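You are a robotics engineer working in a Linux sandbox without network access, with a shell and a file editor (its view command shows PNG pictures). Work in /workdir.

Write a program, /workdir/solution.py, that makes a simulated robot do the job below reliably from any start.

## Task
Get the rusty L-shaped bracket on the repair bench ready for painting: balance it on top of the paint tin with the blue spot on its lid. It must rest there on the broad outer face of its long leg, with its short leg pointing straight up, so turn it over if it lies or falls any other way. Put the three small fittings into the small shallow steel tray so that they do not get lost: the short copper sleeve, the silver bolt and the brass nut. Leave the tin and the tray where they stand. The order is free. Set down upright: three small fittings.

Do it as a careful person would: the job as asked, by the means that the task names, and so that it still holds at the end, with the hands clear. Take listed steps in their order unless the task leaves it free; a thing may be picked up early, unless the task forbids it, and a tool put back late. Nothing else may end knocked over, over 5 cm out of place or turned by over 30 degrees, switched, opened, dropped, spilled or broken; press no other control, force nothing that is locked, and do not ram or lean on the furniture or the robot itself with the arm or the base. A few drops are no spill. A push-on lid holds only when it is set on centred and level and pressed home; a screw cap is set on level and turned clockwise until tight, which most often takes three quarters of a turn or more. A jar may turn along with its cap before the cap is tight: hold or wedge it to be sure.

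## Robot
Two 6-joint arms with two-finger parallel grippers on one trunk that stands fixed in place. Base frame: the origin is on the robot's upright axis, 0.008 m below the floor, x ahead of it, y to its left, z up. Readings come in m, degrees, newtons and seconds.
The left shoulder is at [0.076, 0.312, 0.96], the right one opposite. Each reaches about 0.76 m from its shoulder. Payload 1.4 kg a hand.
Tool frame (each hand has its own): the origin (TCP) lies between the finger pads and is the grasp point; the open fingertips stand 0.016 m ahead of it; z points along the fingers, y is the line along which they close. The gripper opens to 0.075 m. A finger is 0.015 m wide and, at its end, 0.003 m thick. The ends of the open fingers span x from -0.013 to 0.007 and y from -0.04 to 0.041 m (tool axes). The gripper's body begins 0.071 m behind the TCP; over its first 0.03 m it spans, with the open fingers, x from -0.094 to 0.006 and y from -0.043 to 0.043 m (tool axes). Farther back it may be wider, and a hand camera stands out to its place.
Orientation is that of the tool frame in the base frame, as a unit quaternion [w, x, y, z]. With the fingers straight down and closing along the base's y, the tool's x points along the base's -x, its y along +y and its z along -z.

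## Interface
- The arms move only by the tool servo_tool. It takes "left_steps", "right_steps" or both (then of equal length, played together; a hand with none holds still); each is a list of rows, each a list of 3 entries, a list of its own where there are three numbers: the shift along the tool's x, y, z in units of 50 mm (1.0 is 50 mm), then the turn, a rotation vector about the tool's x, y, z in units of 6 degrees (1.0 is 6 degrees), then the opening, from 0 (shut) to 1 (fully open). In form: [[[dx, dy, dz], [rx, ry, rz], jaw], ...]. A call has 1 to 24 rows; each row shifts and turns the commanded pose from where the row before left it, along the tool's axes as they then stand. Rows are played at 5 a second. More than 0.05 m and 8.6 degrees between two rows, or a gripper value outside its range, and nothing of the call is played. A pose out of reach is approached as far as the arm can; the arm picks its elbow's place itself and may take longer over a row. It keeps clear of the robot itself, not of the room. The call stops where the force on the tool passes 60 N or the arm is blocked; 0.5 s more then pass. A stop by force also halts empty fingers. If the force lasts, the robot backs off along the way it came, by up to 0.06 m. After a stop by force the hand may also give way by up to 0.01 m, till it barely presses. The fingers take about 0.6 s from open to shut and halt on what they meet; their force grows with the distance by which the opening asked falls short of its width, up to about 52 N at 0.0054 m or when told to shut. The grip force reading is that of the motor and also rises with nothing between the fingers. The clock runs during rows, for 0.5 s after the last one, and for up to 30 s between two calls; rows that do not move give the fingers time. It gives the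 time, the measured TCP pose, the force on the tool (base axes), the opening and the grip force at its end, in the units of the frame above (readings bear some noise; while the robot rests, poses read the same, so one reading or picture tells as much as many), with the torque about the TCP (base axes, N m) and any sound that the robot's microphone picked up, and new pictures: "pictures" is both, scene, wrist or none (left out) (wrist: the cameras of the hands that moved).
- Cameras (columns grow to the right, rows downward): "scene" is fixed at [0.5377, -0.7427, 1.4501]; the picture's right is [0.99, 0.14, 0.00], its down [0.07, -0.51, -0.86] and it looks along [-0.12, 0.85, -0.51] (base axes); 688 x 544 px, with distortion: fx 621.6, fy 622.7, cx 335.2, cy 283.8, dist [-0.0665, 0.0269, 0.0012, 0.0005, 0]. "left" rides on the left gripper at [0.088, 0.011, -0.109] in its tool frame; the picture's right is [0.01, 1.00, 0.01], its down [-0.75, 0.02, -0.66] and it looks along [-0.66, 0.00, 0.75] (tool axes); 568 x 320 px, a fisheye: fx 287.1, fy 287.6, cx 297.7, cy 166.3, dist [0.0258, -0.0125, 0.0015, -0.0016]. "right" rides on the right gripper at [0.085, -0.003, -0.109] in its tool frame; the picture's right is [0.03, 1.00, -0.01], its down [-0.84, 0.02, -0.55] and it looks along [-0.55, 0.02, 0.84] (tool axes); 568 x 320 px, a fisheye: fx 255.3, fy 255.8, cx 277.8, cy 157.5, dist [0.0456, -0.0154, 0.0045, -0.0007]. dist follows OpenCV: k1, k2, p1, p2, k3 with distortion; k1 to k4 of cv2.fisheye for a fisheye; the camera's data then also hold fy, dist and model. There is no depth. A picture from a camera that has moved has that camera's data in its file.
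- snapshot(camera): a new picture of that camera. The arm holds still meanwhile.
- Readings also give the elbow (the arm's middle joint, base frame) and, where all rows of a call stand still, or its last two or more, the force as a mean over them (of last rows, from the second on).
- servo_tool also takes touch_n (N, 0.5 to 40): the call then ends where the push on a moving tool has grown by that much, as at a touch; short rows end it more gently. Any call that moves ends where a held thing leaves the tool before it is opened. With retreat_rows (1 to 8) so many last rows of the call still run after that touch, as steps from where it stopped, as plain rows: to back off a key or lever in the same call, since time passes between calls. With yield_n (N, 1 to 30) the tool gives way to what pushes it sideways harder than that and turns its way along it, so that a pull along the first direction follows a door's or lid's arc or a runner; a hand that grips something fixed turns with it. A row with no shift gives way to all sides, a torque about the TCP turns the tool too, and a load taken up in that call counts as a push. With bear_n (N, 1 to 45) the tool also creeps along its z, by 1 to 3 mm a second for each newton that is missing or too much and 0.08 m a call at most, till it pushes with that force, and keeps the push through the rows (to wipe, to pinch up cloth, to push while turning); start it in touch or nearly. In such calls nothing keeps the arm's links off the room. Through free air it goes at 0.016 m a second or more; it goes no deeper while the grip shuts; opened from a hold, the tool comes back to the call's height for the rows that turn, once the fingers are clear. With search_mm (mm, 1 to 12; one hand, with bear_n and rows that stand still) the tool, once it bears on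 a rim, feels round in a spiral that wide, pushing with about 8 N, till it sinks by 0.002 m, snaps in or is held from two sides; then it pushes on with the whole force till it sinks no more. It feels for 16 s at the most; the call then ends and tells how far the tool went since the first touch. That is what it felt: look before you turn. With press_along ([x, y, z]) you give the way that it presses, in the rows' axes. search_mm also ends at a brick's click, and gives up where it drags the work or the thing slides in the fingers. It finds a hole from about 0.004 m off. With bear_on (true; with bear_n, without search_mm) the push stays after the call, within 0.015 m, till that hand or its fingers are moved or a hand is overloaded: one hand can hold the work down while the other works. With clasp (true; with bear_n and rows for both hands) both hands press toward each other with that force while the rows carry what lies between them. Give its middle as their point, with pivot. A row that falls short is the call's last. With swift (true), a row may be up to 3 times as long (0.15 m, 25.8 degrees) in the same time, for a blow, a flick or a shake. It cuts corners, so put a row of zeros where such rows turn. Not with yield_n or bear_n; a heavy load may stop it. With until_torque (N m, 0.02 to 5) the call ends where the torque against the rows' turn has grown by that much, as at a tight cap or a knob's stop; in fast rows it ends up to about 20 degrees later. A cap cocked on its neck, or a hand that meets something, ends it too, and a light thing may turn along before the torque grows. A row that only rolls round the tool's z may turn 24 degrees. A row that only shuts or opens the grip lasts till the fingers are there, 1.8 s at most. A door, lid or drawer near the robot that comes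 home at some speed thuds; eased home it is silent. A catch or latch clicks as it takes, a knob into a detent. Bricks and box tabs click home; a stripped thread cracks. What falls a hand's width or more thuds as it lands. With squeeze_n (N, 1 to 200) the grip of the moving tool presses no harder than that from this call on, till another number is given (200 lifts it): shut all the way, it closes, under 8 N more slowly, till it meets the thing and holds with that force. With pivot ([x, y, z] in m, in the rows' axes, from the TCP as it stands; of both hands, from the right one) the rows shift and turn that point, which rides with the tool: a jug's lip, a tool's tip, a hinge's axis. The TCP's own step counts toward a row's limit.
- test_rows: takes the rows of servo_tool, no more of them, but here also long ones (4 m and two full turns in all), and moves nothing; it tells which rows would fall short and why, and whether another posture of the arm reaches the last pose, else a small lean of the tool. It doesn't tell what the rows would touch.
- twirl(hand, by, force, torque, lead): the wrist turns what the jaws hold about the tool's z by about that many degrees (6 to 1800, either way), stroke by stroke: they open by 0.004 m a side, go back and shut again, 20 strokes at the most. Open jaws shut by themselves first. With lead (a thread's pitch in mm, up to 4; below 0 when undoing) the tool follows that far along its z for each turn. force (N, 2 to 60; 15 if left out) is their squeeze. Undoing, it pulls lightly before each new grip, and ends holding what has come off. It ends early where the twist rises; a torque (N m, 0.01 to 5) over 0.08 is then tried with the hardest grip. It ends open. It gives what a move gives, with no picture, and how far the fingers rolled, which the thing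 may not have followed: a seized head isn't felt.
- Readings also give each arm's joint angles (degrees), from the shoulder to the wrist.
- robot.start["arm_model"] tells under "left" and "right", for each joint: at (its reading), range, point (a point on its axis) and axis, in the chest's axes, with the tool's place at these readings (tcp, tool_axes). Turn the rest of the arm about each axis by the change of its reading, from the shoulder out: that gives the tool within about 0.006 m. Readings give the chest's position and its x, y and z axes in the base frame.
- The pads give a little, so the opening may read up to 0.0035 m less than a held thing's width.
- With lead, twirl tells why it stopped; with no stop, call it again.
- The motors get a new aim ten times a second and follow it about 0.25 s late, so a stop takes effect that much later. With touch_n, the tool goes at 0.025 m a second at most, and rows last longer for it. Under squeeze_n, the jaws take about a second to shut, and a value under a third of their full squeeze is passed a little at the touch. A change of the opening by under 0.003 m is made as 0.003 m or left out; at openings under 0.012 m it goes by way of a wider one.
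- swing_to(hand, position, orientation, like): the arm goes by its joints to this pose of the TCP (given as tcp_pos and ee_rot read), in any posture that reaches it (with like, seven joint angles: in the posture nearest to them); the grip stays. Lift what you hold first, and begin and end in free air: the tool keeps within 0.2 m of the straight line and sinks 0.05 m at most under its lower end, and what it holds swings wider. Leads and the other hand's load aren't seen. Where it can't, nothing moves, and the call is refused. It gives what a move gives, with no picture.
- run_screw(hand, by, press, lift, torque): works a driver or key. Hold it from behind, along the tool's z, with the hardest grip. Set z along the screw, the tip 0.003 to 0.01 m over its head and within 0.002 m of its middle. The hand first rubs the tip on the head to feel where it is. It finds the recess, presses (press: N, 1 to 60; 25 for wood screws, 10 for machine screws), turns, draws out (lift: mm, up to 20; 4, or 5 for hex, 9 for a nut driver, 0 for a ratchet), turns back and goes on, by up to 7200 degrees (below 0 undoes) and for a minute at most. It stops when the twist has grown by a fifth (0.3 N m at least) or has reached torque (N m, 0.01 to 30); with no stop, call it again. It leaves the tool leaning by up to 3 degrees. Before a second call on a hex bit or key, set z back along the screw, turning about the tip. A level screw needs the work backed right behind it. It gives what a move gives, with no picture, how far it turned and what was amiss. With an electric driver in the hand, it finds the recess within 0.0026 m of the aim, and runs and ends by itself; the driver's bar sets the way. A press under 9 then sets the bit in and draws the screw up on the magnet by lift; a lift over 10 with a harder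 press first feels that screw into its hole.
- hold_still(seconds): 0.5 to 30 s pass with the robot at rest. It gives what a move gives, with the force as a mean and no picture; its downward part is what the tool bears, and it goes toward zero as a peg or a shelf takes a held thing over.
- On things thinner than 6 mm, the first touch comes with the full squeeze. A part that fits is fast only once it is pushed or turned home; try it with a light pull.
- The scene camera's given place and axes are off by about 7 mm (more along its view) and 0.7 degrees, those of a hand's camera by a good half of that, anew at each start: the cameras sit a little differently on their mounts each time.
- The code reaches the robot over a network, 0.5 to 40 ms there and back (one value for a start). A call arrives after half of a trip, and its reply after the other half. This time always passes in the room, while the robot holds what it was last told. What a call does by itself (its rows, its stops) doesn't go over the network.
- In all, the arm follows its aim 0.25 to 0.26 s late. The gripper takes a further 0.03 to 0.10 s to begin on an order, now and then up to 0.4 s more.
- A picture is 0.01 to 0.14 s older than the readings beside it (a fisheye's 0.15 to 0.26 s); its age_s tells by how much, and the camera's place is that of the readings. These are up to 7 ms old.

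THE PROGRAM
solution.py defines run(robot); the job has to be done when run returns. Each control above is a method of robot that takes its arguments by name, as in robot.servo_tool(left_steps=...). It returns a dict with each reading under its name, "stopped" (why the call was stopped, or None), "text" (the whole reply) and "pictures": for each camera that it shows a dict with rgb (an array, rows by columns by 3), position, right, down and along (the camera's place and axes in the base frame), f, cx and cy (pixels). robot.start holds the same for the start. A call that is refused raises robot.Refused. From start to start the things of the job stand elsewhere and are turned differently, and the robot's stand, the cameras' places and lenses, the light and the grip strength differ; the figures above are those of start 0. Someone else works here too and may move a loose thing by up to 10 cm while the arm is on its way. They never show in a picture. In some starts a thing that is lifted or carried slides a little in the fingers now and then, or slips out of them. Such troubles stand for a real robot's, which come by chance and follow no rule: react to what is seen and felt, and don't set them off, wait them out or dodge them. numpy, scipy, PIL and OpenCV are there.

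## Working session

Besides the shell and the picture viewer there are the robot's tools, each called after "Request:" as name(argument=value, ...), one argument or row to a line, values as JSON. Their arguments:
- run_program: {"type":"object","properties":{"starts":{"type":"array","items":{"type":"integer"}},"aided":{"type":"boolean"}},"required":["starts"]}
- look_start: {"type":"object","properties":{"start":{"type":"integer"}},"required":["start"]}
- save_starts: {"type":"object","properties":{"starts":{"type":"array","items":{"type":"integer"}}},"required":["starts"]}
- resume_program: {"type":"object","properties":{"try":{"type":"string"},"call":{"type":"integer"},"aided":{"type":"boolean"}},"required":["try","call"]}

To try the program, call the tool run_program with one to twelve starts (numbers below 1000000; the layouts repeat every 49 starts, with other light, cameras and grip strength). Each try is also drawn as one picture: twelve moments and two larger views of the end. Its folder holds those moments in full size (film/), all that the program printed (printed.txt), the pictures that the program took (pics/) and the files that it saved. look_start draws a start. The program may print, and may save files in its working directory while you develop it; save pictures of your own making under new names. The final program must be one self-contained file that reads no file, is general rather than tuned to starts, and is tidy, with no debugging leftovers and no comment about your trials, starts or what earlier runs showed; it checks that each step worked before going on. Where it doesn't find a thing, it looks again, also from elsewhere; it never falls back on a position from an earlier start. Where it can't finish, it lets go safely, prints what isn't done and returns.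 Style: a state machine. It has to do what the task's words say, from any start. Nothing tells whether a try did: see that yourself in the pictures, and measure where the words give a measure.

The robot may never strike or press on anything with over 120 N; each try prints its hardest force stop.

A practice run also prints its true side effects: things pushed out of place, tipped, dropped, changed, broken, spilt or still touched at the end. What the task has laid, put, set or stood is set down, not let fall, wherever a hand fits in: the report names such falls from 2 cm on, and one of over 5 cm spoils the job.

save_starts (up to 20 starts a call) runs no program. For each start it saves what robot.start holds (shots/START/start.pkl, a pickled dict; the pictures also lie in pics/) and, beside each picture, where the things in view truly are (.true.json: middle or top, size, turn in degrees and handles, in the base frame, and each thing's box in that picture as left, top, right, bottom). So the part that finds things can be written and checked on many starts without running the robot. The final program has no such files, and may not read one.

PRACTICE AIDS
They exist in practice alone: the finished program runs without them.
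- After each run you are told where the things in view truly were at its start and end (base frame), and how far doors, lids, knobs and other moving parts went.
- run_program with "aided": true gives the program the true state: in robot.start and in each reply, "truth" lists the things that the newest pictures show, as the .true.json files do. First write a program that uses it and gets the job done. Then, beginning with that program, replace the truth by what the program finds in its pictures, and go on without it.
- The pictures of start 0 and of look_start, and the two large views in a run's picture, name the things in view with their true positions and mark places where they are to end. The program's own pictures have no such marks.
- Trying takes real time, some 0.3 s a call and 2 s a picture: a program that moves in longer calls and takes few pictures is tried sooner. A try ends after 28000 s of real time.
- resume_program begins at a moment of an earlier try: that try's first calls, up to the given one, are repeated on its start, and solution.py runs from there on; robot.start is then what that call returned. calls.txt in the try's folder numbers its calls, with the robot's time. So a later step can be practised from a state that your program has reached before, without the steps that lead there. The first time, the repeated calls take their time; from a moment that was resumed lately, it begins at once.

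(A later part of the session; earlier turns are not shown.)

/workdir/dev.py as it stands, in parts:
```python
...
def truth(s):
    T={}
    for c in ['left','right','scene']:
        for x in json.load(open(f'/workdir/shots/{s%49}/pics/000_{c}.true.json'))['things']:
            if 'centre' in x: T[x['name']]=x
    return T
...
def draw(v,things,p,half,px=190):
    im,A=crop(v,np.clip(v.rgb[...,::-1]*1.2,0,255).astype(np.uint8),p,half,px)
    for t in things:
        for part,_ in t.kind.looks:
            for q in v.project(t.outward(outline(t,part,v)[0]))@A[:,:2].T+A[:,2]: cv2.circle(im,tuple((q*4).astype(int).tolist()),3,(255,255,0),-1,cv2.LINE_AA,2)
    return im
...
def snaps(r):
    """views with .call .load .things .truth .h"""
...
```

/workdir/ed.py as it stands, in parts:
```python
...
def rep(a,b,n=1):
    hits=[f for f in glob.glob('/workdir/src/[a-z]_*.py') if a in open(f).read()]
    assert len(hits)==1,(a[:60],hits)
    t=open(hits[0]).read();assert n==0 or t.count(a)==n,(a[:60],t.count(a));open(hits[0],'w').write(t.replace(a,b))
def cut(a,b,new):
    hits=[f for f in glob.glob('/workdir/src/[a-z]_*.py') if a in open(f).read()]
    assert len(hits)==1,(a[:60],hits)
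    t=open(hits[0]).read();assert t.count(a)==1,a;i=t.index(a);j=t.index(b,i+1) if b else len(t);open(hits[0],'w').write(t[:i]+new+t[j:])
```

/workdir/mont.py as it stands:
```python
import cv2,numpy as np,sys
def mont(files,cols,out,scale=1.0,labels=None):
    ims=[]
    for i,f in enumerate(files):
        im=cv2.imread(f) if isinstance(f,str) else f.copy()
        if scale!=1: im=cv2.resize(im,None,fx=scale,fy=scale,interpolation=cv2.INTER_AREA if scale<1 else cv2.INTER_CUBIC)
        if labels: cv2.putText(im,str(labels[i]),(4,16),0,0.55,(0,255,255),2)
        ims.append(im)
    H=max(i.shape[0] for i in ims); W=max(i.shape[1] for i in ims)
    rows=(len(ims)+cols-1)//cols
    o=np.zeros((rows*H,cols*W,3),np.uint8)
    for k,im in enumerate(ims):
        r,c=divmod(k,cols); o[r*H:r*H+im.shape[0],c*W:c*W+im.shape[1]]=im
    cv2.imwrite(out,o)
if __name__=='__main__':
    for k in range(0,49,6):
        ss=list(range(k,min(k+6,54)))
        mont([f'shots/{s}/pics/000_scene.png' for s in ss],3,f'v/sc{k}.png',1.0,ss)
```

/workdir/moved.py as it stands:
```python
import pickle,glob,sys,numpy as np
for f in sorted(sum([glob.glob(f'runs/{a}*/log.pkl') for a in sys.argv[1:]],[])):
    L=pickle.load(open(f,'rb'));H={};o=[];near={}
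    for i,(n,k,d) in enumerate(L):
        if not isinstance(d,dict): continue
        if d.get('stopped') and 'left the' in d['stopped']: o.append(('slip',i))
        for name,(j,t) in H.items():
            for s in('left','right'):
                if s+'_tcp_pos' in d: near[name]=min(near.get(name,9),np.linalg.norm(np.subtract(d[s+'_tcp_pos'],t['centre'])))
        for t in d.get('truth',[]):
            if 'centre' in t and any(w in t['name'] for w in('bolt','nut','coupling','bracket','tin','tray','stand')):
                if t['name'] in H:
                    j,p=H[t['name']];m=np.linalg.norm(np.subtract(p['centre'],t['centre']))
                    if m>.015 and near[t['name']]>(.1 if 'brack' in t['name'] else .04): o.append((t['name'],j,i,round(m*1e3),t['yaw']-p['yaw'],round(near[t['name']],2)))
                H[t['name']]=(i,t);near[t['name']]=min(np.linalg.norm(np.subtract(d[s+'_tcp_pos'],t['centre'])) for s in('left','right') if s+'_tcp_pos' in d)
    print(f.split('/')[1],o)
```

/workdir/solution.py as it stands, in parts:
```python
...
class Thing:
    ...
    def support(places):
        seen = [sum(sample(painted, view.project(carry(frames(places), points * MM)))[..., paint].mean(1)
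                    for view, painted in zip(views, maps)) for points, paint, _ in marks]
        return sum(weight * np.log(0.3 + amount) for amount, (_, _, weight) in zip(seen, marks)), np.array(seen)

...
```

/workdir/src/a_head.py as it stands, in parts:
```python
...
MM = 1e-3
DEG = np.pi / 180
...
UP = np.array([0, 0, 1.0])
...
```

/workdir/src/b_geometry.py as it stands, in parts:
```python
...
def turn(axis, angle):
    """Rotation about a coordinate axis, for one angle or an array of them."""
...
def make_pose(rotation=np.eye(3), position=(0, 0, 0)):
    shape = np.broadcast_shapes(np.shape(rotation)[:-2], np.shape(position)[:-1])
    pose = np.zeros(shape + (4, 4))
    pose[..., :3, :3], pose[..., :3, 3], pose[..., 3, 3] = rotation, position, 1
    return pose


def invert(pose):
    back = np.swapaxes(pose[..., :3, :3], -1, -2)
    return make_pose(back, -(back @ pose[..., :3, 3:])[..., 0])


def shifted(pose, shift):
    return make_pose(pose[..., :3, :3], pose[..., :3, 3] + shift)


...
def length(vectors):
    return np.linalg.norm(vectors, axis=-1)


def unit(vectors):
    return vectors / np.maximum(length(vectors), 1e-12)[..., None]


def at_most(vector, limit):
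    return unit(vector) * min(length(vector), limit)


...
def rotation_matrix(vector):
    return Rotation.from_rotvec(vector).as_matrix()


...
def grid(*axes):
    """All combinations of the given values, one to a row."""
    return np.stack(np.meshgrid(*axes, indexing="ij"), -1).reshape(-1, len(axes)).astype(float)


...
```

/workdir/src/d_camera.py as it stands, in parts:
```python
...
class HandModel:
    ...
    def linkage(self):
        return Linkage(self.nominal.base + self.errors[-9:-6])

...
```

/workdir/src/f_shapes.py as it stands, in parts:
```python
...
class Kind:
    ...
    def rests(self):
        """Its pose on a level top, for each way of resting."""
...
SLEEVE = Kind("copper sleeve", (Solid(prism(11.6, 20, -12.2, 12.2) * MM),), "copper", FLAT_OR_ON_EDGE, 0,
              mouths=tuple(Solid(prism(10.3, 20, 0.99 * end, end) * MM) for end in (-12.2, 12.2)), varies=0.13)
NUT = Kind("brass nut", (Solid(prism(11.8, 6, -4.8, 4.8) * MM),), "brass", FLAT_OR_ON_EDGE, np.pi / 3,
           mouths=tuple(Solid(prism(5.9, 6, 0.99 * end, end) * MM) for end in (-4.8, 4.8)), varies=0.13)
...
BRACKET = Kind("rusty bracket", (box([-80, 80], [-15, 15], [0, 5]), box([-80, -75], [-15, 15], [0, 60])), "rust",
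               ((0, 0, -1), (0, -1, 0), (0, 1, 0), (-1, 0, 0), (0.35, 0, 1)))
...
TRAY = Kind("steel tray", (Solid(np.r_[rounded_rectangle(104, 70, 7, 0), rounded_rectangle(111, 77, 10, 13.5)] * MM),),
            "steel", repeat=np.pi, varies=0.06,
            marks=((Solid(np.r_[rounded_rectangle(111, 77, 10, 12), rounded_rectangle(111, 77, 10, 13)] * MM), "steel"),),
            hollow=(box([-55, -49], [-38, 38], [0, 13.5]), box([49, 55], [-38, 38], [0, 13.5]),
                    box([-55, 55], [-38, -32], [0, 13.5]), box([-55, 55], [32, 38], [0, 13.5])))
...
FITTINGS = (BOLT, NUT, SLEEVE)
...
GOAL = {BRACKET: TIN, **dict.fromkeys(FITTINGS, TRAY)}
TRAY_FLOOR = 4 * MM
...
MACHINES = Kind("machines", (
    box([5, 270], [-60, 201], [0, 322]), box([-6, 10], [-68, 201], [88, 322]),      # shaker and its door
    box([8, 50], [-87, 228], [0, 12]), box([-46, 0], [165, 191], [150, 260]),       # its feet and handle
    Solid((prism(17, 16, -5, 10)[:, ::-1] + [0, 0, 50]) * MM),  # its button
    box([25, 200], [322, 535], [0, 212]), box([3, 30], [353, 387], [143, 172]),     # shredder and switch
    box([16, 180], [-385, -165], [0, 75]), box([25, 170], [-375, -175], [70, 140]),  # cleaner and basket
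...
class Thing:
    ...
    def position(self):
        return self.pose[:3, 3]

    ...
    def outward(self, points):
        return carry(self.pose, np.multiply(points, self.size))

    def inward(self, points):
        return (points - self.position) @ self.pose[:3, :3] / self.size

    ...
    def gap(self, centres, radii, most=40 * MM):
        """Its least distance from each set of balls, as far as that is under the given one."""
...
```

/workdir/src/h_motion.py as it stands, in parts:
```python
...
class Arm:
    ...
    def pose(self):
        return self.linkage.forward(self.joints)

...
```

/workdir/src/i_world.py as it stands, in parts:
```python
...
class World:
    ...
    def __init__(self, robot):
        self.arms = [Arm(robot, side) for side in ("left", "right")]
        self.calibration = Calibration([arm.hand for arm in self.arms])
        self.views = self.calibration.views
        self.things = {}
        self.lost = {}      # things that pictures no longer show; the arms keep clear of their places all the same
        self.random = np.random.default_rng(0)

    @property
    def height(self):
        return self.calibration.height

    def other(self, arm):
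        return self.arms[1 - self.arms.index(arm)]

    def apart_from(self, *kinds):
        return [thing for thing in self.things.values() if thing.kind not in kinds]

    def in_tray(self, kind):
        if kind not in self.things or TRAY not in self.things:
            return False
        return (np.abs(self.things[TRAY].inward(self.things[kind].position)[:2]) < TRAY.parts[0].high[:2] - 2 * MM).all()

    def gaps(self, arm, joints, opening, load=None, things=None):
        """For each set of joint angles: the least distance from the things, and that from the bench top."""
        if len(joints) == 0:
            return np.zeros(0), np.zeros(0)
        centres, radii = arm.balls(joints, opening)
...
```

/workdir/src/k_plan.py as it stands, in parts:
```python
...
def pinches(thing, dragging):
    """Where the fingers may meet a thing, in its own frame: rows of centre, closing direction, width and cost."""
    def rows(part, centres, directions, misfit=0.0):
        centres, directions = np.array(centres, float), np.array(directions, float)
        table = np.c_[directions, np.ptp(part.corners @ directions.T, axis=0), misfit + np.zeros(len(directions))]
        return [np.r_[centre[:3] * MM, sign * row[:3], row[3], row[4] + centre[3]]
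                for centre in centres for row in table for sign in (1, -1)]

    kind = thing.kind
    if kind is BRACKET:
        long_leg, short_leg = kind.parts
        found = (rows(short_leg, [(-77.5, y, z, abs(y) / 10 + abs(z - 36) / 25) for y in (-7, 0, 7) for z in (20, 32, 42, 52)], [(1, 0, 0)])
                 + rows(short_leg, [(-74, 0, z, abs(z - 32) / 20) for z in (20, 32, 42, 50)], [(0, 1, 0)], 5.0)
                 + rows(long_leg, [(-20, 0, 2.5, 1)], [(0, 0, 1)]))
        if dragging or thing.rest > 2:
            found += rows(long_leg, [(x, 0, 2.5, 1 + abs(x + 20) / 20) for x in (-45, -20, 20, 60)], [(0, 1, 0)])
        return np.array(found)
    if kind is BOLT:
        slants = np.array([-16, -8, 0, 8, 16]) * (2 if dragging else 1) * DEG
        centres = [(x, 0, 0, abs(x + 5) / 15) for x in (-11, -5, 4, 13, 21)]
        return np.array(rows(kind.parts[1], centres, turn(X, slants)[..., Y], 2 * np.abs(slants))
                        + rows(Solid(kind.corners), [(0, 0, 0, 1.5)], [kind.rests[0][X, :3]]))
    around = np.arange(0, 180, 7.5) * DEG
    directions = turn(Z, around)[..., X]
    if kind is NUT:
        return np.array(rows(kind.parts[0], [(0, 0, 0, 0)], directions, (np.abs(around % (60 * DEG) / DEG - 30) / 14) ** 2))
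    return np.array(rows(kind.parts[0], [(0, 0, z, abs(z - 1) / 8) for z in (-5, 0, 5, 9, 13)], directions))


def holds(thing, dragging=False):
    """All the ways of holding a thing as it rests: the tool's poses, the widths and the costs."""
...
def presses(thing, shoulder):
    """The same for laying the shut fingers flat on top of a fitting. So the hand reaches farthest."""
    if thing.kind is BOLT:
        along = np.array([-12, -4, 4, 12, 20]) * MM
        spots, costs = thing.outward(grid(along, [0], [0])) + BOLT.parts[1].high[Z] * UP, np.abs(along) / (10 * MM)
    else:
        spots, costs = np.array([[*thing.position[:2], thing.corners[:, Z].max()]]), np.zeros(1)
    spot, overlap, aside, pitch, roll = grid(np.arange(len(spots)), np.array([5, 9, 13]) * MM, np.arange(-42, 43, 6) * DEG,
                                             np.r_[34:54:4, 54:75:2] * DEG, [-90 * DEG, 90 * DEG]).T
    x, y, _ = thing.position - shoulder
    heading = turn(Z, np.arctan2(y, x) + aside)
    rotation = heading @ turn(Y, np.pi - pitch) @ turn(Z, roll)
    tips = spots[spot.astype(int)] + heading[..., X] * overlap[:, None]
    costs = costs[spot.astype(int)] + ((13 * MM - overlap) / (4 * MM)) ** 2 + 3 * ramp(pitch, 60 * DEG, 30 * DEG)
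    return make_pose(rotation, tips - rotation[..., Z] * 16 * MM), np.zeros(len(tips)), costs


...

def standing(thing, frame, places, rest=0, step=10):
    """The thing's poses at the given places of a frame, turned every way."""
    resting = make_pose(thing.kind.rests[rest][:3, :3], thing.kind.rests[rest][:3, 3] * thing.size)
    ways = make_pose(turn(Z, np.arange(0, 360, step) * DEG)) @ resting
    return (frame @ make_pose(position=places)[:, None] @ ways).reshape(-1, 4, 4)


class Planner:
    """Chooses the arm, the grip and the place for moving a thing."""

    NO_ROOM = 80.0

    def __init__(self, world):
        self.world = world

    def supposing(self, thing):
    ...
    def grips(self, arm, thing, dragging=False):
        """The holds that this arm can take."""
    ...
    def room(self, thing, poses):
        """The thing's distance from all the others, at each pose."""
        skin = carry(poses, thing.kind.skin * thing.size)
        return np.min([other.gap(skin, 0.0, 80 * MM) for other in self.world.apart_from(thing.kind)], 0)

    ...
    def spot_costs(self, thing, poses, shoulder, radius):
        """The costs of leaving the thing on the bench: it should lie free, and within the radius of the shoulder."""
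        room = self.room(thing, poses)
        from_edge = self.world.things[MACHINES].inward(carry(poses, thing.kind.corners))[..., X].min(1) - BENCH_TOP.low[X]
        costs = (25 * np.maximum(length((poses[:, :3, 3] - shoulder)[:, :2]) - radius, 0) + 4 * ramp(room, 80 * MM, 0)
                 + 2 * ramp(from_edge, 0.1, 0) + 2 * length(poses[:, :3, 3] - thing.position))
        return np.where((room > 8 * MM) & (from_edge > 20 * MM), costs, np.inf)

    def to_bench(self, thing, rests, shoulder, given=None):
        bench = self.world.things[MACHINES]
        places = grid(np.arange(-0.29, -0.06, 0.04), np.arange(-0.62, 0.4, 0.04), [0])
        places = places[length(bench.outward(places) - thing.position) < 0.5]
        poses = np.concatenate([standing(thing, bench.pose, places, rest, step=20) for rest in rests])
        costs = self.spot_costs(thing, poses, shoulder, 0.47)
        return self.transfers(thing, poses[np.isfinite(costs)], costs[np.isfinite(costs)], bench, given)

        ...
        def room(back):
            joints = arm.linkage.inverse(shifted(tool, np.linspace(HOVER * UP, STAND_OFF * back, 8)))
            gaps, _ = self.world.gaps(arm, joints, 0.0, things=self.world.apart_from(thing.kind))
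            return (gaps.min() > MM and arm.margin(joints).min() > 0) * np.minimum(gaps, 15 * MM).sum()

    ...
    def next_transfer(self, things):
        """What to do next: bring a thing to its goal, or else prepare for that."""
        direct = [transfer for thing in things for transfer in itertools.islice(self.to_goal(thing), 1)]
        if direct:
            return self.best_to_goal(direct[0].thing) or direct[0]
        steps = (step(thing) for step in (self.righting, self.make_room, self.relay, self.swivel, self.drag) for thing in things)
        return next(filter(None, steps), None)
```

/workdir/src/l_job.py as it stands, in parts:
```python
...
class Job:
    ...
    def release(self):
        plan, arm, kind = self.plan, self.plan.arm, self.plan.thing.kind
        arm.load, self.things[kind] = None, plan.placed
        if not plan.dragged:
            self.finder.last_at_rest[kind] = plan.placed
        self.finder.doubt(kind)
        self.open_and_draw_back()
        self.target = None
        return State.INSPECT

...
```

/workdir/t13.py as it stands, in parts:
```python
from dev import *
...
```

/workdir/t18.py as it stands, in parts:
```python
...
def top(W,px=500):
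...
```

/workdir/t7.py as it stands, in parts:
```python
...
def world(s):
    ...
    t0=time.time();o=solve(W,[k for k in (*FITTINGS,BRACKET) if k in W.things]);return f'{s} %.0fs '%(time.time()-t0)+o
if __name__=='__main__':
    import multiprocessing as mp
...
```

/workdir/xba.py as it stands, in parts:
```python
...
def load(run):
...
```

```bash
cd /workdir && for r in runs/01[6-9]* runs/02*; do grep -A14 "plan.*drag" $r/notes.txt 2>/dev/null | grep -E "plan|inspect" | grep -A1 drag | grep -v "^--" | sed -E 's/array//g; s/np.float(64|32)//g; s/ +/ /g' | cut -c1-260 | sed "s|^|${r:5} |" ; done | grep -v 021_start14 | awk '{print substr($0,1,100) " ... " substr($0,length($0)-45)}'
```

```text
016_start14 [204] plan copper sleeve 0 drag left 4.8 w 32 [(([-18., 63., 45., 15., -32., 23.]), 58,  ... (([-19., 53., 63., 6., -32., 23.]), 58, 0.59)]
016_start14 [216] inspect copper sleeve [(-0.01, 0)] [(1.0, 0.947, ([0.726, 0.194, 0.907]), ([0.345, ... 0.726, 0.194, 0.907]), ([0.345, 2.823, 0. ]))]
016_start19 [208] plan silver bolt 0 drag left 4.2 w 15 [(([-24., 60., 47., 14., -4., -46.]), 41, -0 ... -32., 33., 96., -7., -11., -50.]), 41, -0.59)]
016_start19 [240] inspect silver bolt [(0.57, 0), (0.57, 0), (0.57, 0), (0.35, 0)] [(1.0, 0.98, ([ 0 ... 83, -0.01 , 0.911]), ([ 2.091, -4.755, 0. ]))]
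016_start32 [202] plan rusty bracket 0 drag right 6.1 w 29 [(([17., 68., 26., 49., 42., 42.]), 55, 0 ... , (([27., 39., 78., 34., 48., 54.]), 55, 0.0)]
016_start32 [224] inspect rusty bracket [(0.7, 0), (0.68, 0), (0.52, 0), (0.52, 0)] [(1.0, 0.98, ([  ...  -0.178, 0.894]), ([ 7.252, -1.205, -0.149]))]
016_start40 [163] plan silver bolt 0 drag left 6.4 w 9 [(([-14., 71., 33., 13., 13., 62.]), 35, 0.74 ... (([-14., 48., 77., -8., 13., 62.]), 35, 0.74)]
016_start40 [175] inspect silver bolt [(0.11, 0), (0.1, 0), (0.09, 0), (0.07, 0)] [(1.0, 1.02, ([0.7 ... 8, 0.116, 0.914]), ([-20.968, -6.891, -0. ]))]
016_start40 [189] plan silver bolt 0 drag left 4.9 w 9 [(([-10., 56., 57., 7., 20., 61.]), 35, 0.67) ... , (([ 3., 44., 79., 1., 31., 69.]), 35, 0.67)]
016_start40 [219] inspect silver bolt [(0.47, 0), (0.42, 0), (0.39, 0), (0.39, 0)] [(1.0, 0.98, ([0. ... 696, 0.284, 0.915]), ([5.631, 0.526, 0.166]))]
018_start28 [219] plan silver bolt 0 drag left 6.0 w 16 [(([-28., 72., 26., 24., -12., -67.]), 42, - ... [-23., 45., 78., -1., -8., -65.]), 42, -0.74)]
018_start28 [249] inspect silver bolt [(0.59, 0), (0.59, 0), (0.59, 0), (0.49, 0)] [(1.0, 0.98, ([ 0 ... 24, -0.033, 0.913]), ([ 2.955, 2.123, -0. ]))]
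018_start28 [249] plan silver bolt 0 drag left 10.9 w 17 [(([-28., 71., 32., 13., -11., -61.]), 43,  ... -26., 44., 83., -11., -9., -60.]), 43, -0.74)]
018_start28 [277] inspect silver bolt [(0.61, 0), (0.61, 0), (0.61, 0), (0.58, 0)] [(1.0, 0.98, ([ 0 ... 4, -0.034, 0.913]), ([ 0.775, -0.912, -0. ]))]
018_start28 [277] plan silver bolt 0 drag left 16.5 w 17 [(([-28., 76., 21., 20., -12., -63.]), 43,  ... -22., 43., 84., -10., -7., -60.]), 43, -0.74)]
018_start28 [303] inspect silver bolt [(0.72, 0), (0.72, 0), (0.72, 0), (0.72, 0)] [(1.0, 0.98, ([ 0 ... 31, -0.038, 0.913]), ([ 6.375, -4.423, 0. ]))]
018_start28 [303] plan silver bolt 0 drag left 11.3 w 17 [(([-24., 80., 20., 10., 32., 62.]), 43, 0. ... ([-16., 45., 87., -20., 40., 66.]), 43, 0.74)]
018_start28 [328] inspect silver bolt [(0.72, 0), (0.72, 0), (0.71, 0), (0.71, 0)] [(1.0, 1.018, ([  ... 2, -0.037, 0.913]), ([ 1.425, -0.124, -0. ]))]
018_start28 [328] plan silver bolt 0 drag left 13.7 w 18 [(([-24., 79., 22., 9., 29., 61.]), 44, 0.7 ... ([-16., 45., 88., -21., 37., 64.]), 44, 0.74)]
018_start28 [359] inspect silver bolt [(0.7, 0), (0.69, 0), (0.69, 0), (0.69, 0)] [(1.0, 0.987, ([ 0 ... .735, -0.032, 0.913]), ([3.348, 4.115, 0. ]))]
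018_start28 [359] plan silver bolt 0 drag left 16.5 w 17 [(([-24., 80., 21., 9., 28., 60.]), 43, 0.7 ... ([-16., 45., 88., -22., 35., 63.]), 43, 0.74)]
018_start28 [383] inspect silver bolt [(0.72, 0), (0.72, 0), (0.72, 0), (0.53, 0)] [(1.0, 1.019, ([  ... .739, -0.024, 0.913]), ([3.348, 5.228, 0. ]))]
018_start33 [206] plan rusty bracket 0 drag right 5.5 w 29 [(([ 6., 67., 29., 40., 31., 28.]), 55, 0 ... , (([ 5., 42., 75., 19., 31., 28.]), 55, 0.0)]
018_start33 [236] inspect rusty bracket [(0.78, 0), (0.78, 0), (0.66, 0), (0.66, 0)] [(1.0, 0.98, ([ ... 64, -0.328, 0.893]), ([3.429, 0.71 , 0.221]))]
018_start35 [205] plan silver bolt 0 drag left 5.7 w 15 [(([-25., 54., 59., 10., -25., 27.]), 41, 0. ... [-32., 28., 104., -6., -31., 23.]), 41, 0.59)]
018_start35 [218] inspect silver bolt [(0.15, 0), (0.12, 0), (0.1, 0), (0.04, 0)] [(1.0, 0.99, ([0.7 ... , 0.078, 0.909]), ([ 44.592, -22.066, -0. ]))]
018_start40 [164] plan silver bolt 0 drag left 6.4 w 9 [(([-14., 71., 33., 13., 13., 62.]), 35, 0.74 ... (([-14., 48., 77., -8., 13., 62.]), 35, 0.74)]
018_start40 [177] inspect silver bolt [(0.08, 0), (0.06, 0), (0.04, 0), (0.03, 0)] [(1.0, 0.98, ([0. ... , 0.102, 0.915]), ([-28.041, -18.612, -0. ]))]
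018_start40 [190] plan silver bolt 0 drag left 4.5 w 16 [(([-12., 63., 43., 20., 34., 80.]), 42, 0.7 ... , (([-8., 46., 74., 7., 38., 83.]), 42, 0.74)]
018_start40 [221] inspect silver bolt [(0.63, 0), (0.59, 0), (0.52, 0), (0.52, 0)] [(1.0, 0.996, ([0 ... 737, 0.114, 0.915]), ([11.79 , 1.901, -0. ]))]
018_start40 [221] plan silver bolt 0 drag left 5.1 w 16 [(([ -11., 69., 32., 26., 9., -103.]), 42, - ... [ -7., 50., 70., 9., 12., -100.]), 42, -0.74)]
018_start40 [246] inspect silver bolt [(0.51, 0), (0.51, 0), (0.5, 0), (0.4, 0)] [(1.0, 1.008, ([0.7 ... 743, 0.115, 0.915]), ([ 6.353, 0.674, -0. ]))]
018_start40 [246] plan silver bolt 0 drag left 6.3 w 18 [(([-17., 62., 54., -4., 12., 57.]), 44, 0.7 ... (([-21., 47., 82., -18., 8., 56.]), 44, 0.74)]
018_start40 [275] inspect silver bolt [(0.62, 0), (0.61, 0), (0.6, 0), (0.47, 0)] [(1.0, 1.007, ([0. ... 751, 0.123, 0.916]), ([ 7.795, 7.433, -0. ]))]
018_start40 [275] plan silver bolt 0 drag left 7.5 w 17 [(([-10., 70., 37., 9., 36., 69.]), 43, 0.74 ...  (([-5., 48., 79., -8., 41., 72.]), 43, 0.74)]
018_start40 [301] inspect silver bolt [(0.61, 0), (0.61, 0), (0.6, 0), (0.46, 0)] [(1.0, 0.993, ([0. ... 0.758, 0.127, 0.916]), ([6.745, 3.879, 0. ]))]
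018_start40 [301] plan silver bolt 0 drag left 7.9 w 17 [(([-18., 71., 32., 11., -0., 54.]), 43, 0.7 ... (([ -8., 43., 85., -14., 8., 59.]), 43, 0.74)]
018_start40 [332] inspect silver bolt [(0.61, 0), (0.6, 0), (0.43, 0), (0.43, 0)] [(1.0, 1.02, ([0.7 ... 759, 0.135, 0.916]), ([ 1.98 , 7.869, -0. ]))]
018_start40 [332] plan copper sleeve 0 drag left 12.4 w 31 [(([ -5., 76., 24., 11., 2., -52.]), 47,  ... ([ 2., 53., 68., -10., 9., -49.]), 57, -0.74)]
018_start40 [357] inspect copper sleeve [(0.8, 0), (0.79, 0), (0.79, 0), (0.79, 0)] [(1.0, 0.925, ([ ... 0.796, 0.189, 0.921]), ([0.341, 0.073, 0. ]))]
018_start40 [357] plan copper sleeve 0 drag left 14.9 w 31 [(([ -4., 78., 20., 12., 8., -49.]), 57,  ... ([ 8., 57., 61., -7., 19., -45.]), 57, -0.74)]
018_start40 [386] inspect copper sleeve [(0.79, 0), (0.78, 0), (0.78, 0), (0.77, 0)] [(1.0, 0.923, ( ... 794, 0.179, 0.92 ]), ([-1.576, -9.057, 0. ]))]
018_start40 [386] plan copper sleeve 0 drag left 14.8 w 31 [(([ -8., 72., 32., 7., -6., -55.]), 47,  ... [ -1., 52., 71., -12., 0., -52.]), 57, -0.74)]
018_start40 [415] inspect copper sleeve [(0.82, 0), (0.81, 0), (0.81, 0), (0.8, 0)] [(1.0, 0.913, ([ ... .794, 0.181, 0.92 ]), ([-0.174, 1.017, 0. ]))]
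018_start40 [415] plan copper sleeve 0 drag left 14.8 w 31 [(([-10., 70., 39., -0., 7., 54.]), 47, 0 ... ([ -3., 41., 94., -26., 14., 56.]), 57, 0.74)]
018_start40 [444] inspect copper sleeve [(0.76, 0), (0.75, 0), (0.33, 1), (0.08, 0)] [(1.0, 0.94, ([ ... 805, 0.199, 0.92 ]), ([11.626, 19.459, 0. ]))]
018_start40 [444] plan copper sleeve 0 drag left 14.4 w 32 [(([-11., 76., 27., 5., -2., 50.]), 58, 0 ... (([ -4., 42., 91., -27., 5., 52.]), 58, 0.74)]
018_start40 [463] inspect copper sleeve [(0.71, 0), (0.7, 0), (0.7, 0), (0.7, 0)] [(1.0, 0.917, ([0. ... .806, 0.2 , 0.92 ]), ([ 0.426, -0.438, 0. ]))]
018_start40 [463] plan copper sleeve 0 drag left 18.5 w 31 [(([-10., 76., 27., 5., -1., 51.]), 57, 0 ... (([ -3., 42., 91., -27., 6., 53.]), 57, 0.74)]
018_start40 [480] inspect copper sleeve [(0.75, 0), (0.74, 0), (0.74, 0), (0.37, 1)] [(1.0, 0.925, ( ... 806, 0.198, 0.92 ]), ([-0.134, -0.905, 0. ]))]
020_start14 [208] plan copper sleeve 0 drag left 2.7 w 0 [(([-16., 52., 68., -0., -11., 84.]), 0, 0. ... [-17., 34., 101., -14., -12., 83.]), 0, 0.87)]
020_start14 [231] inspect copper sleeve [(0.29, 0), (0.25, 1), (0.16, 0), (0.04, 0)] [(1.0, 1.02, ([ ... 8, 0.221, 0.909]), ([39.421, 14.551, 0.147]))]
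020_start15 [209] plan silver bolt 0 drag right 7.6 w 0 [(([ 9., 61., 39., 38., -3., 86.]), 0, 0.67) ... , (([ 6., 62., 36., 40., -5., 85.]), 0, 0.67)]
020_start15 [216] plan silver bolt 0 drag right 10.6 w 0 [(([ 9., 61., 39., 38., -3., 86.]), 0, 0.67 ... , (([ 6., 63., 36., 40., -5., 85.]), 0, 0.67)]
020_start19 [197] plan silver bolt 0 drag left 2.3 w 0 [(([-27., 61., 56., -2., 3., 91.]), 0, 0.9),  ...  (([-31., 39., 98., -21., -1., 90.]), 0, 0.9)]
020_start19 [225] inspect silver bolt [(0.47, 0), (0.46, 0), (0.37, 0), (0.36, 0)] [(1.0, 1.001, ([0 ...  , 0.026, 0.912]), ([ 2.982, 0.626, -0.126]))]
020_start28 [221] plan silver bolt 0 drag left 3.0 w 0 [(([-23., 74., 30., 11., 4., -88.]), 0, -0.9) ... (([-19., 45., 87., -16., 7., -87.]), 0, -0.9)]
020_start28 [245] inspect silver bolt [(0.03, 0)] [(1.0, 1.002, ([0.643, 0.035, 0.912]), ([-0.557, - ... 643, 0.035, 0.912]), ([-0.557, -2.077, 0. ]))]
020_start28 [257] plan silver bolt 0 drag left 1.7 w 0 [(([-23., 62., 55., -1., -3., -91.]), 0, -0.9 ... (([-17., 44., 90., -17., 3., -89.]), 0, -0.9)]
020_start28 [290] inspect silver bolt [(0.02, 0)] [(1.0, 0.988, ([0.647, 0.063, 0.912]), ([ 3.462, - ... 647, 0.063, 0.912]), ([ 3.462, -0.784, 0. ]))]
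020_start28 [330] plan silver bolt 0 drag left 1.2 w 0 [(([-20., 59., 56., 5., 4., -88.]), 0, -0.87) ... ([ -9., 43., 87., -9., 13., -82.]), 0, -0.87)]
020_start28 [355] inspect silver bolt [(0.03, 0)] [(1.0, 0.985, ([0.644, 0.124, 0.912]), ([-2.3 , 5. ... 0.644, 0.124, 0.912]), ([-2.3 , 5.668, 0. ]))]
020_start28 [367] plan silver bolt 0 drag left 1.2 w 0 [(([-20., 59., 56., 5., 4., -88.]), 0, -0.87) ... ([ -9., 42., 87., -9., 13., -82.]), 0, -0.87)]
020_start28 [392] inspect silver bolt [(0.02, 0)] [(1.0, 1.015, ([0.644, 0.127, 0.912]), ([-1.717, 7 ... .644, 0.127, 0.912]), ([-1.717, 7.594, 0. ]))]
020_start28 [404] plan silver bolt 0 drag left 1.2 w 0 [(([-20., 60., 56., 5., 4., -88.]), 0, -0.87) ... ([ -9., 43., 87., -8., 13., -82.]), 0, -0.87)]
020_start28 [432] inspect silver bolt [(0.02, 0)] [(1.0, 0.98, ([0.645, 0.121, 0.913]), ([-0.886, 0. ... .645, 0.121, 0.913]), ([-0.886, 0.953, 0. ]))]
020_start28 [444] plan silver bolt 0 drag left 1.2 w 0 [(([-20., 60., 56., 5., 4., -88.]), 0, -0.87) ... ([ -9., 43., 87., -8., 13., -82.]), 0, -0.87)]
020_start28 [470] inspect silver bolt [(0.02, 0)] [(1.0, 1.014, ([0.647, 0.12 , 0.912]), ([ 0.893, - ... 647, 0.12 , 0.912]), ([ 0.893, -1.232, 0. ]))]
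020_start28 [483] plan silver bolt 0 drag left 1.2 w 0 [(([-20., 59., 56., 5., 4., -88.]), 0, -0.87) ... ([ -9., 42., 87., -9., 13., -82.]), 0, -0.87)]
020_start28 [512] inspect silver bolt [(0.02, 0)] [(1.0, 0.98, ([0.643, 0.126, 0.913]), ([-0.848, 3. ... .643, 0.126, 0.913]), ([-0.848, 3.955, 0. ]))]
020_start28 [524] plan silver bolt 0 drag left 1.2 w 0 [(([-20., 59., 56., 5., 4., -88.]), 0, -0.87) ... ([ -9., 43., 87., -8., 13., -82.]), 0, -0.87)]
020_start28 [550] inspect silver bolt [(0.03, 0), (0.02, 0), (0.02, 0), (0.02, 0)] [(1.0, 0.981, ([0 ... 2, 0.142, 0.913]), ([-2.475, 19.334, 0.106]))]
020_start35 [233] plan silver bolt 0 drag left 7.6 w 0 [(([-23., 63., 48., 12., -10., 84.]), 0, 0.85 ... ([-29., 36., 97., -10., -15., 81.]), 0, 0.85)]
020_start35 [263] inspect silver bolt [(0.46, 0), (0.46, 0), (0.42, 0), (0.42, 0)] [(1.0, 0.991, ([0 ... 594, 0.109, 0.909]), ([1.882, 6.911, 0.042]))]
020_start40 [147] plan silver bolt 0 drag left 2.6 w 0 [(([-11., 68., 43., 6., -3., -91.]), 0, -0.9) ... ([ -8., 47., 83., -14., -0., -90.]), 0, -0.9)]
020_start40 [179] inspect silver bolt [(0.49, 0), (0.49, 0), (0.4, 0), (0.39, 0)] [(1.0, 0.994, ([0. ... 2, 0.158, 0.916]), ([ 2.02 , -2.493, 0.146]))]
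020_start40 [225] plan copper sleeve 0 drag left 4.2 w 0 [(([ -9., 70., 41., -0., -18., -97.]), 0, - ...  -2., 44., 92., -25., -11., -94.]), 0, -0.94)]
020_start40 [251] inspect copper sleeve [(0.85, 0), (0.84, 0), (0.84, 0), (0.83, 0)] [(1.0, 0.939, ( ... 4, 0.259, 0.921]), ([ 1.921, -5.794, 0.171]))]
021_start28 [200] plan silver bolt 0 drag left 6.7 w 0 [(([-25., 71., 37., 10., 23., 102.]), 0, 0.9) ... (([-29., 48., 81., -12., 19., 100.]), 0, 0.9)]
021_start28 [233] inspect silver bolt [(0.49, 0), (0.48, 0), (0.39, 0), (0.39, 0)] [(1.0, 0.98, ([ 0 ... 44, -0.037, 0.911]), ([11.08 , -0.737, 0. ]))]
021_start36 [260] plan silver bolt 0 drag left 4.9 w 0 [(([-12., 55., 70., -8., 11., -84.]), 0, -0.9 ... ([-15., 52., 76., -12., 10., -85.]), 0, -0.9)]
021_start36 [290] inspect silver bolt [(0.61, 0), (0.61, 0), (0.55, 0), (0.41, 0)] [(1.0, 0.98, ([0. ... 9, 0.07 , 0.901]), ([-12.234, -6.706, -0. ]))]
```

```bash
cd /workdir && cat > t29.py <<'EOF'
from dev import *
r='021_start14'
V=snaps(r);ims=[]
for v in V:
    if v.load is not None and v.load.kind is SLEEVE:
        T=invert(v.tool)@v.load.pose;print(v.call,T[:3,3]/MM,T[:3,2],v.truth['large coupling']['tilt']);ims.append(draw(v,[v.load],v.load.position,.035,380))
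mont(ims,3,'v/a.png',1,['']*len(ims))
EOF
python t29.py; grep -E "in hand copper|shut|arrived" runs/021_start14/notes.txt | sed -E 's/array//g; s/np.float(64|32)//g; s/ +/ /g' | tail -12| cut -c1-200; python t13.py 021_start14 382 386 coupling | cut -c1-200; for r in runs/01[3-9]* runs/02*; do python moved.py ${r:5} 2>/dev/null | grep slip; done
```

```text
268 [-6.405  0.489 21.175] [ 0.588 -0.    -0.809] 87
[127] shut 0.0226 0.0212 34.5
[170] arrived -0.4 [-0.179 -0.202 0.415] [ 0.45 -0.328 0.116]
[172] shut 0.0044 0.0049 58.8
[265] arrived -1.3 [-0.251 0.718 0.563] [ 0.112 -1.477 -0.049]
[266] shut 0.0237 0.0235 32.5
[268] in hand copper sleeve 0.49 0.53 0.56 [ 5.353 0.093 -4.436] [ 1. 5.732 -3.321]
[383] arrived -0.0 [-0.372 -0.588 -0.678] [ 0.614 0.069 -0.038]
[384] shut 0.0233 0.0235 32.0
[467] arrived -1.2 [-1.931 0.316 0.941] [-0.836 -1.119 0.3 ]
[468] shut 0.0226 0.024 30.5
[498] arrived -1.5 [-0.103 0.15 1.244] [-0.166 -0.553 0.176]
[499] shut 0.0233 0.0237 32.0
382 servo l 3 [0. 0. 0.] t 846.8 [630.7 305.7 918.3] [-0.5, 0.2, 2.6] 0.0285 0.0   
383 servo l 1 [0.7 1.  1.9] t 847.5 [630.8 304.9 917.9] [5.6, 1.6, 4.2] 0.0285 0.0   
384 servo l 3 [0. 0. 0.] t 848.8 [630.6 304.4 917.7] [4.6, -0.4, 3.5] 0.0233 32.0   
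385 servo l 7 [  3.5  -2.7 -52.2] t 850.8 [620.3 303.5 942.3] [1.1, -0.3, 0.1] 0.0 16.0 stopped in row 6 (left hand): the held thing left the tool; the commanded pose is now the measured one  
386 servo l 15 [ -67.3  257.6 -260.1] t 854.4 [ 285.5  461.8 1108.9] [3.9, 1.5, 5.0] 0.0 16.2   
013_start1 [('large coupling', 65, 66, 98, 1.0, np.float64(0.06)), ('slip', 233)]
014_start1 [('slip', 273)]
015_start5 [('large coupling', 124, 125, 71, -1.0, np.float64(0.09)), ('bedroom paint tin', 252, 253, 16, -5.0, np.float64(0.16)), ('slip', 254)]
015_start6 [('large brass nut', 71, 72, 76, -9.0, np.float64(0.08)), ('slip', 293)]
020_start35 [('slip', 173)]
021_start14 [('slip', 269), ('slip', 385)]
021_start28 [('large coupling', 45, 46, 52, -6.0, np.float64(0.07)), ('slip', 252)]
```

View /workdir/v/a.png

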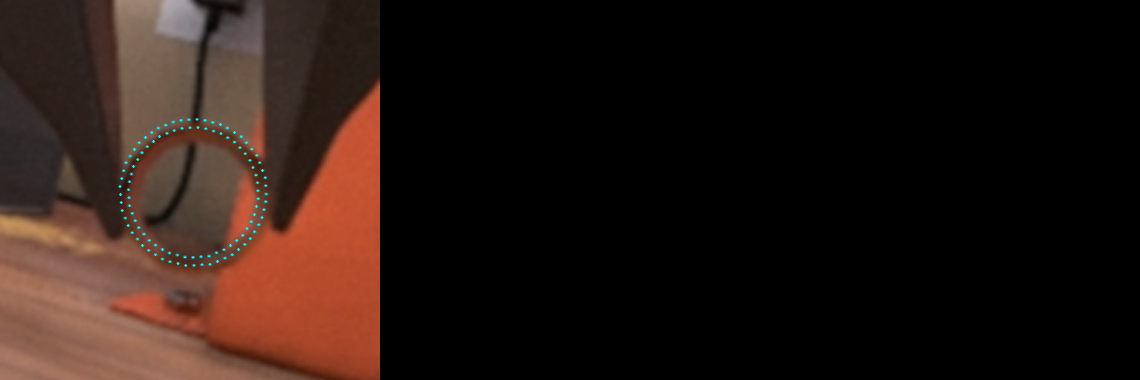

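```bash
cd /workdir && cat > te.py <<'EOF'
from ed import *
rep('for z in (-5, 0, 5, 9, 13)], directions))','for z in (-7, -3, 1, 5, 9)], directions))')
rep('''    spot, overlap, aside, pitch, roll = grid(np.arange(len(spots)), np.array([5, 9, 13]) * MM, np.arange(-42, 43, 6) * DEG,
''','''    # The fingers must reach past the sleeve's far rim, or they sink into its bore and tip it.
    overlaps = np.array([13, 15, 17] if thing.kind is SLEEVE else [5, 9, 13]) * MM
    spot, overlap, aside, pitch, roll = grid(np.arange(len(spots)), overlaps, np.arange(-42, 43, 6) * DEG,
''')
rep('((13 * MM - overlap) / (4 * MM)) ** 2','((overlaps[-1] - overlap) / (4 * MM)) ** 2')
cut('def standing(thing','class Planner:','''def standing(thing, frame, places, rest=0, step=10, tilt=0.0):
    """The thing's poses at the given places of a frame, turned every way.

    With a tilt, it stands on an edge, so much short of being turned over, and will rock into place."""
    rotation = thing.kind.rests[rest][:3, :3]
    rotation = rotation_matrix(at_most(np.cross(rotation @ thing.pose[Z, :3], UP), tilt)) @ rotation
    resting = make_pose(rotation, -(thing.kind.corners @ rotation[Z]).min() * thing.size * UP)
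    ways = make_pose(turn(Z, np.arange(0, 360, step) * DEG)) @ resting
    return (frame @ make_pose(position=places)[:, None] @ ways).reshape(-1, 4, 4)


''')
rep('''        poses = np.concatenate([standing(thing, bench.pose, places, rest, step=20) for rest in rests])
        costs = self.spot_costs(thing, poses, shoulder, 0.47)
''','''        ways = [(rest, tilt * DEG) for rest in rests for tilt in ((0,) if rest == thing.rest else (0, 12, 24))]
        poses = np.concatenate([standing(thing, bench.pose, places, rest, 20, tilt) for rest, tilt in ways])
        costs = self.spot_costs(thing, poses, shoulder, 0.47) + 3 * np.repeat(ways, len(poses) // len(ways), 0)[:, 1]
''')
EOF
cat ed.py; python te.py; cat > t31.py <<'EOF'
"""planner coverage for fallen things"""
from t7 import *
Planner.to_follow=lambda s,t:[]
def case(n):
    R=np.random.default_rng(n);s=n%49;W=world(s)
    if W is None or TRAY not in W.things: return None
    k,rest=[(SLEEVE,1),(SLEEVE,1),(SLEEVE,1),(NUT,1),(BRACKET,1),(BRACKET,2),(BRACKET,3),(BRACKET,4)][n%8]
    if k not in W.things: return None
    P=Planner(W);c=W.things[k if R.random()<.5 else GOAL[k]].position
    for _ in range(80):
        p=c+turn(Z,R.uniform(0,6.28))[:,0]*R.uniform(.0,.16);p[2]=W.height
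        m=Thing(k,make_pose(turn(Z,R.uniform(0,6.28)),p)@k.rests[rest])
        if P.room(m,m.pose[None])[0]>.003 and W.things[MACHINES].inward(m.corners)[:,0].min()>-.34: break
    else: return None
    W.things[k]=m
    if k in FITTINGS and W.in_tray(k): W.things[k]=replace(m,pose=shifted(m.pose,TRAY_FLOOR*UP))
    return W,k,s
def one(n):
    c=case(n)
    if c is None: return None
    W,k,s=c;m=W.things[k];d=min(length((m.position-a.linkage.base)[:2]) for a in W.arms)
    near=min(W.apart_from(k),key=lambda o:o.gap(m.outward(m.kind.skin)[None],0.,.3)[0]);g=near.gap(m.outward(m.kind.skin)[None],0.,.3)[0]
    t0=time.time();P=Planner(W);o=[]
    for it in range(8):
        t=P.next_transfer([W.things[k]])
        if t is None: o.append('FAIL');break
        tl=np.arccos(min(1,k.rests[t.placed.rest][2,:3]@t.placed.pose[2,:3]))/DEG
        o.append(('D' if t.dragged else 'B' if t.support.kind is MACHINES else 'G')+f'{t.placed.rest}w{t.width*1e3:.0f}t{tl:.0f}c{t.cost:.0f}')
        W.things[k]=t.placed.settled
        if t.support.kind is not MACHINES: break
    else: o.append('FAIL')
    return f'{n} {k.name[-6:]}{m.rest} r{d:.2f} {near.kind.name[-5:]} {g*1e3:.0f} {time.time()-t0:.0f}s '+' '.join(o)
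if __name__=='__main__':
    import multiprocessing as mp
    for o in mp.Pool(2).imap(one,range(*map(int,sys.argv[1:3])) if sys.argv[1]!='l' else map(int,sys.argv[2:])):
        if o: print(o,flush=True)
EOF
cat > te.py <<'EOF'
from ed import *
rep('''    @property
    def corners(self):
        return self.outward(self.kind.corners)
''','''    @property
    def settled(self):
        """The thing after it has rocked into the nearest way of resting."""
        rest = self.kind.rests[self.rest]
        axis = np.cross(self.pose[:3, :3] @ rest[Z, :3], UP)
        rotation = rotation_matrix(unit(axis) * np.arcsin(min(length(axis), 1))) @ self.pose[:3, :3]
        return replace(self, pose=make_pose(rotation, [*self.position[:2], self.foot + rest[Z, 3] * self.size]))

    @property
    def corners(self):
        return self.outward(self.kind.corners)
''')
rep('''        arm.load, self.things[kind] = None, plan.placed
        if not plan.dragged:
            self.finder.last_at_rest[kind] = plan.placed
''','''        arm.load, self.things[kind] = None, plan.placed.settled
        if not plan.dragged:
            self.finder.last_at_rest[kind] = self.things[kind]
''')
EOF
python te.py; timeout 560 python t31.py 0 48
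```

```text
import glob
def rep(a,b,n=1):
    hits=[f for f in glob.glob('/workdir/src/[a-z]_*.py') if a in open(f).read()]
    assert len(hits)==1,(a[:60],hits)
    t=open(hits[0]).read();assert n==0 or t.count(a)==n,(a[:60],t.count(a));open(hits[0],'w').write(t.replace(a,b))
def cut(a,b,new):
    hits=[f for f in glob.glob('/workdir/src/[a-z]_*.py') if a in open(f).read()]
    assert len(hits)==1,(a[:60],hits)
    t=open(hits[0]).read();assert t.count(a)==1,a;i=t.index(a);j=t.index(b,i+1) if b else len(t);open(hits[0],'w').write(t[:i]+new+t[j:])
0 sleeve1 r0.44  tray 12 3s G0w23t0c5
1 sleeve1 r0.46  tray 11 3s G0w23t0c10
2 sleeve1 r0.44  bolt 33 2s G0w23t0c3
3 ss nut1 r0.50 stand 74 89s D1w0t0c1 D1w0t0c1 D1w0t0c1 D1w0t0c1 D1w0t0c1 D1w0t0c1 D1w0t0c1 D1w0t0c1 FAIL
4 racket1 r0.38 t tin 34 2s G0w5t0c1
5 racket2 r0.55  bolt 13 7s B2w5t0c5 G0w5t0c2
6 racket3 r0.65 hines 17 5s FAIL
7 racket4 r0.61 hines 19 9s B2w30t24c4 G0w5t0c2
8 sleeve1 r0.51  bolt 15 11s D1w0t0c1 G0w23t0c5
9 sleeve1 r0.33  tray 44 3s G0w23t0c4
10 sleeve1 r0.48  tray 53 21s B1w23t0c2 B1w23t0c1 G0w23t0c7
12 racket1 r0.53 hines 36 2s FAIL
13 racket2 r0.65 t tin 20 6s B0w5t0c4 G0w5t0c0
14 racket3 r0.48 t tin 36 3s G0w30t0c6
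15 racket4 r0.48 t tin 66 8s B2w30t24c3 G0w5t0c2
16 sleeve1 r0.61  tray 11 20s B1w23t0c3 B0w23t24c4 G0w23t0c1
18 sleeve1 r0.59 hines 39 56s D1w0t0c1 D1w0t0c1 D1w0t0c1 B0w23t24c5 G0w23t0c1
19 ss nut1 r0.56 stand 44 5s B0w23t24c7 G0w20t0c1
21 racket2 r0.56 t tin 33 7s B2w5t0c3 G0w5t0c1
23 racket4 r0.55  bolt 24 9s B2w30t24c5 G0w5t0c2
24 sleeve1 r0.53 s nut 69 15s B1w23t0c2 B0w23t24c3 G0w23t0c0
25 sleeve1 r0.57  bolt 50 85s D1w23t0c1 D1w23t0c0 D1w23t0c0 D1w23t0c0 B0w23t24c4 G0w23t0c0
26 sleeve1 r0.56 s nut 40 6s B0w23t24c7 G0w23t0c0
27 ss nut1 r0.51  tray 9 93s D1w0t0c17 D1w0t0c16 D1w23t0c12 D1w0t0c16 D1w0t0c13 D1w0t0c17 D1w0t0c17 D1w0t0c16 FAIL
28 racket1 r0.67 hines 23 2s FAIL
29 racket2 r0.55 t tin 24 1s G0w5t0c4
30 racket3 r0.49 t tin 42 4s B0w5t24c7 G0w5t0c0
31 racket4 r0.57  tray 25 9s B1w30t24c5 G0w5t0c1
32 sleeve1 r0.64 s nut 47 117s D1w23t0c0 D1w23t0c0 D1w23t0c0 D1w23t0c0 D1w23t0c0 D1w23t0c0 D1w23t0c0 D1w23t0c0 FAIL
33 sleeve1 r0.49  bolt 27 3s G0w23t0c4
34 sleeve1 r0.55  bolt 56 2s G0w23t0c4
35 ss nut1 r0.44 leeve 52 15s D1w0t0c1 B0w23t24c5 G0w20t0c0
37 racket2 r0.59 t tin 8 2s G0w5t0c1
38 racket3 r0.51 t tin 41 7s B1w30t24c4 G0w5t0c3
39 racket4 r0.56 t tin 8 8s FAIL
40 sleeve1 r0.49  tray 75 2s G0w23t0c4
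41 sleeve1 r0.46  tray 9 4s G0w23t0c9
42 sleeve1 r0.48  bolt 53 2s G0w23t0c3
43 ss nut1 r0.40  tray 21 5s B0w23t24c6 G0w20t0c0
44 racket1 r0.57 t tin 4 3s FAIL
46 racket3 r0.50 t tin 9 4s B0w5t24c4 G0w30t0c6
```

```bash
cd /workdir && cat > t29.py <<'EOF'
from t31 import *
from t18 import top
ims=[]
for n in (6,12,28,39,44,27):
    W,k,s=case(n);P=Planner(W);t=W.things[k]
    print(n,[len(P.grips(a,t)[0]) for a in W.arms],[len(P.grips(a,t,True)[0]) for a in W.arms],len(holds(t)[0]))
    im=top(W,1400);c=np.array([700-t.position[1]*1400/1.7,830-t.position[0]*1400/1.7]).astype(int)
    im=np.pad(im,((300,300),(300,300),(0,0)),constant_values=255);ims.append(im[c[1]+150:c[1]+450,c[0]+120:c[0]+480])
mont(ims,3,'v/a.png',1,['6','12','28','39','44','27'])
EOF
python t29.py
```

```text
6 [0, 0] [0, 0] 828
12 [0, 0] [0, 0] 1196
28 [0, 0] [0, 0] 1196
39 [0, 0] [0, 0] 736
44 [0, 0] [0, 0] 1196
27 [20, 0] [20, 0] 460
```

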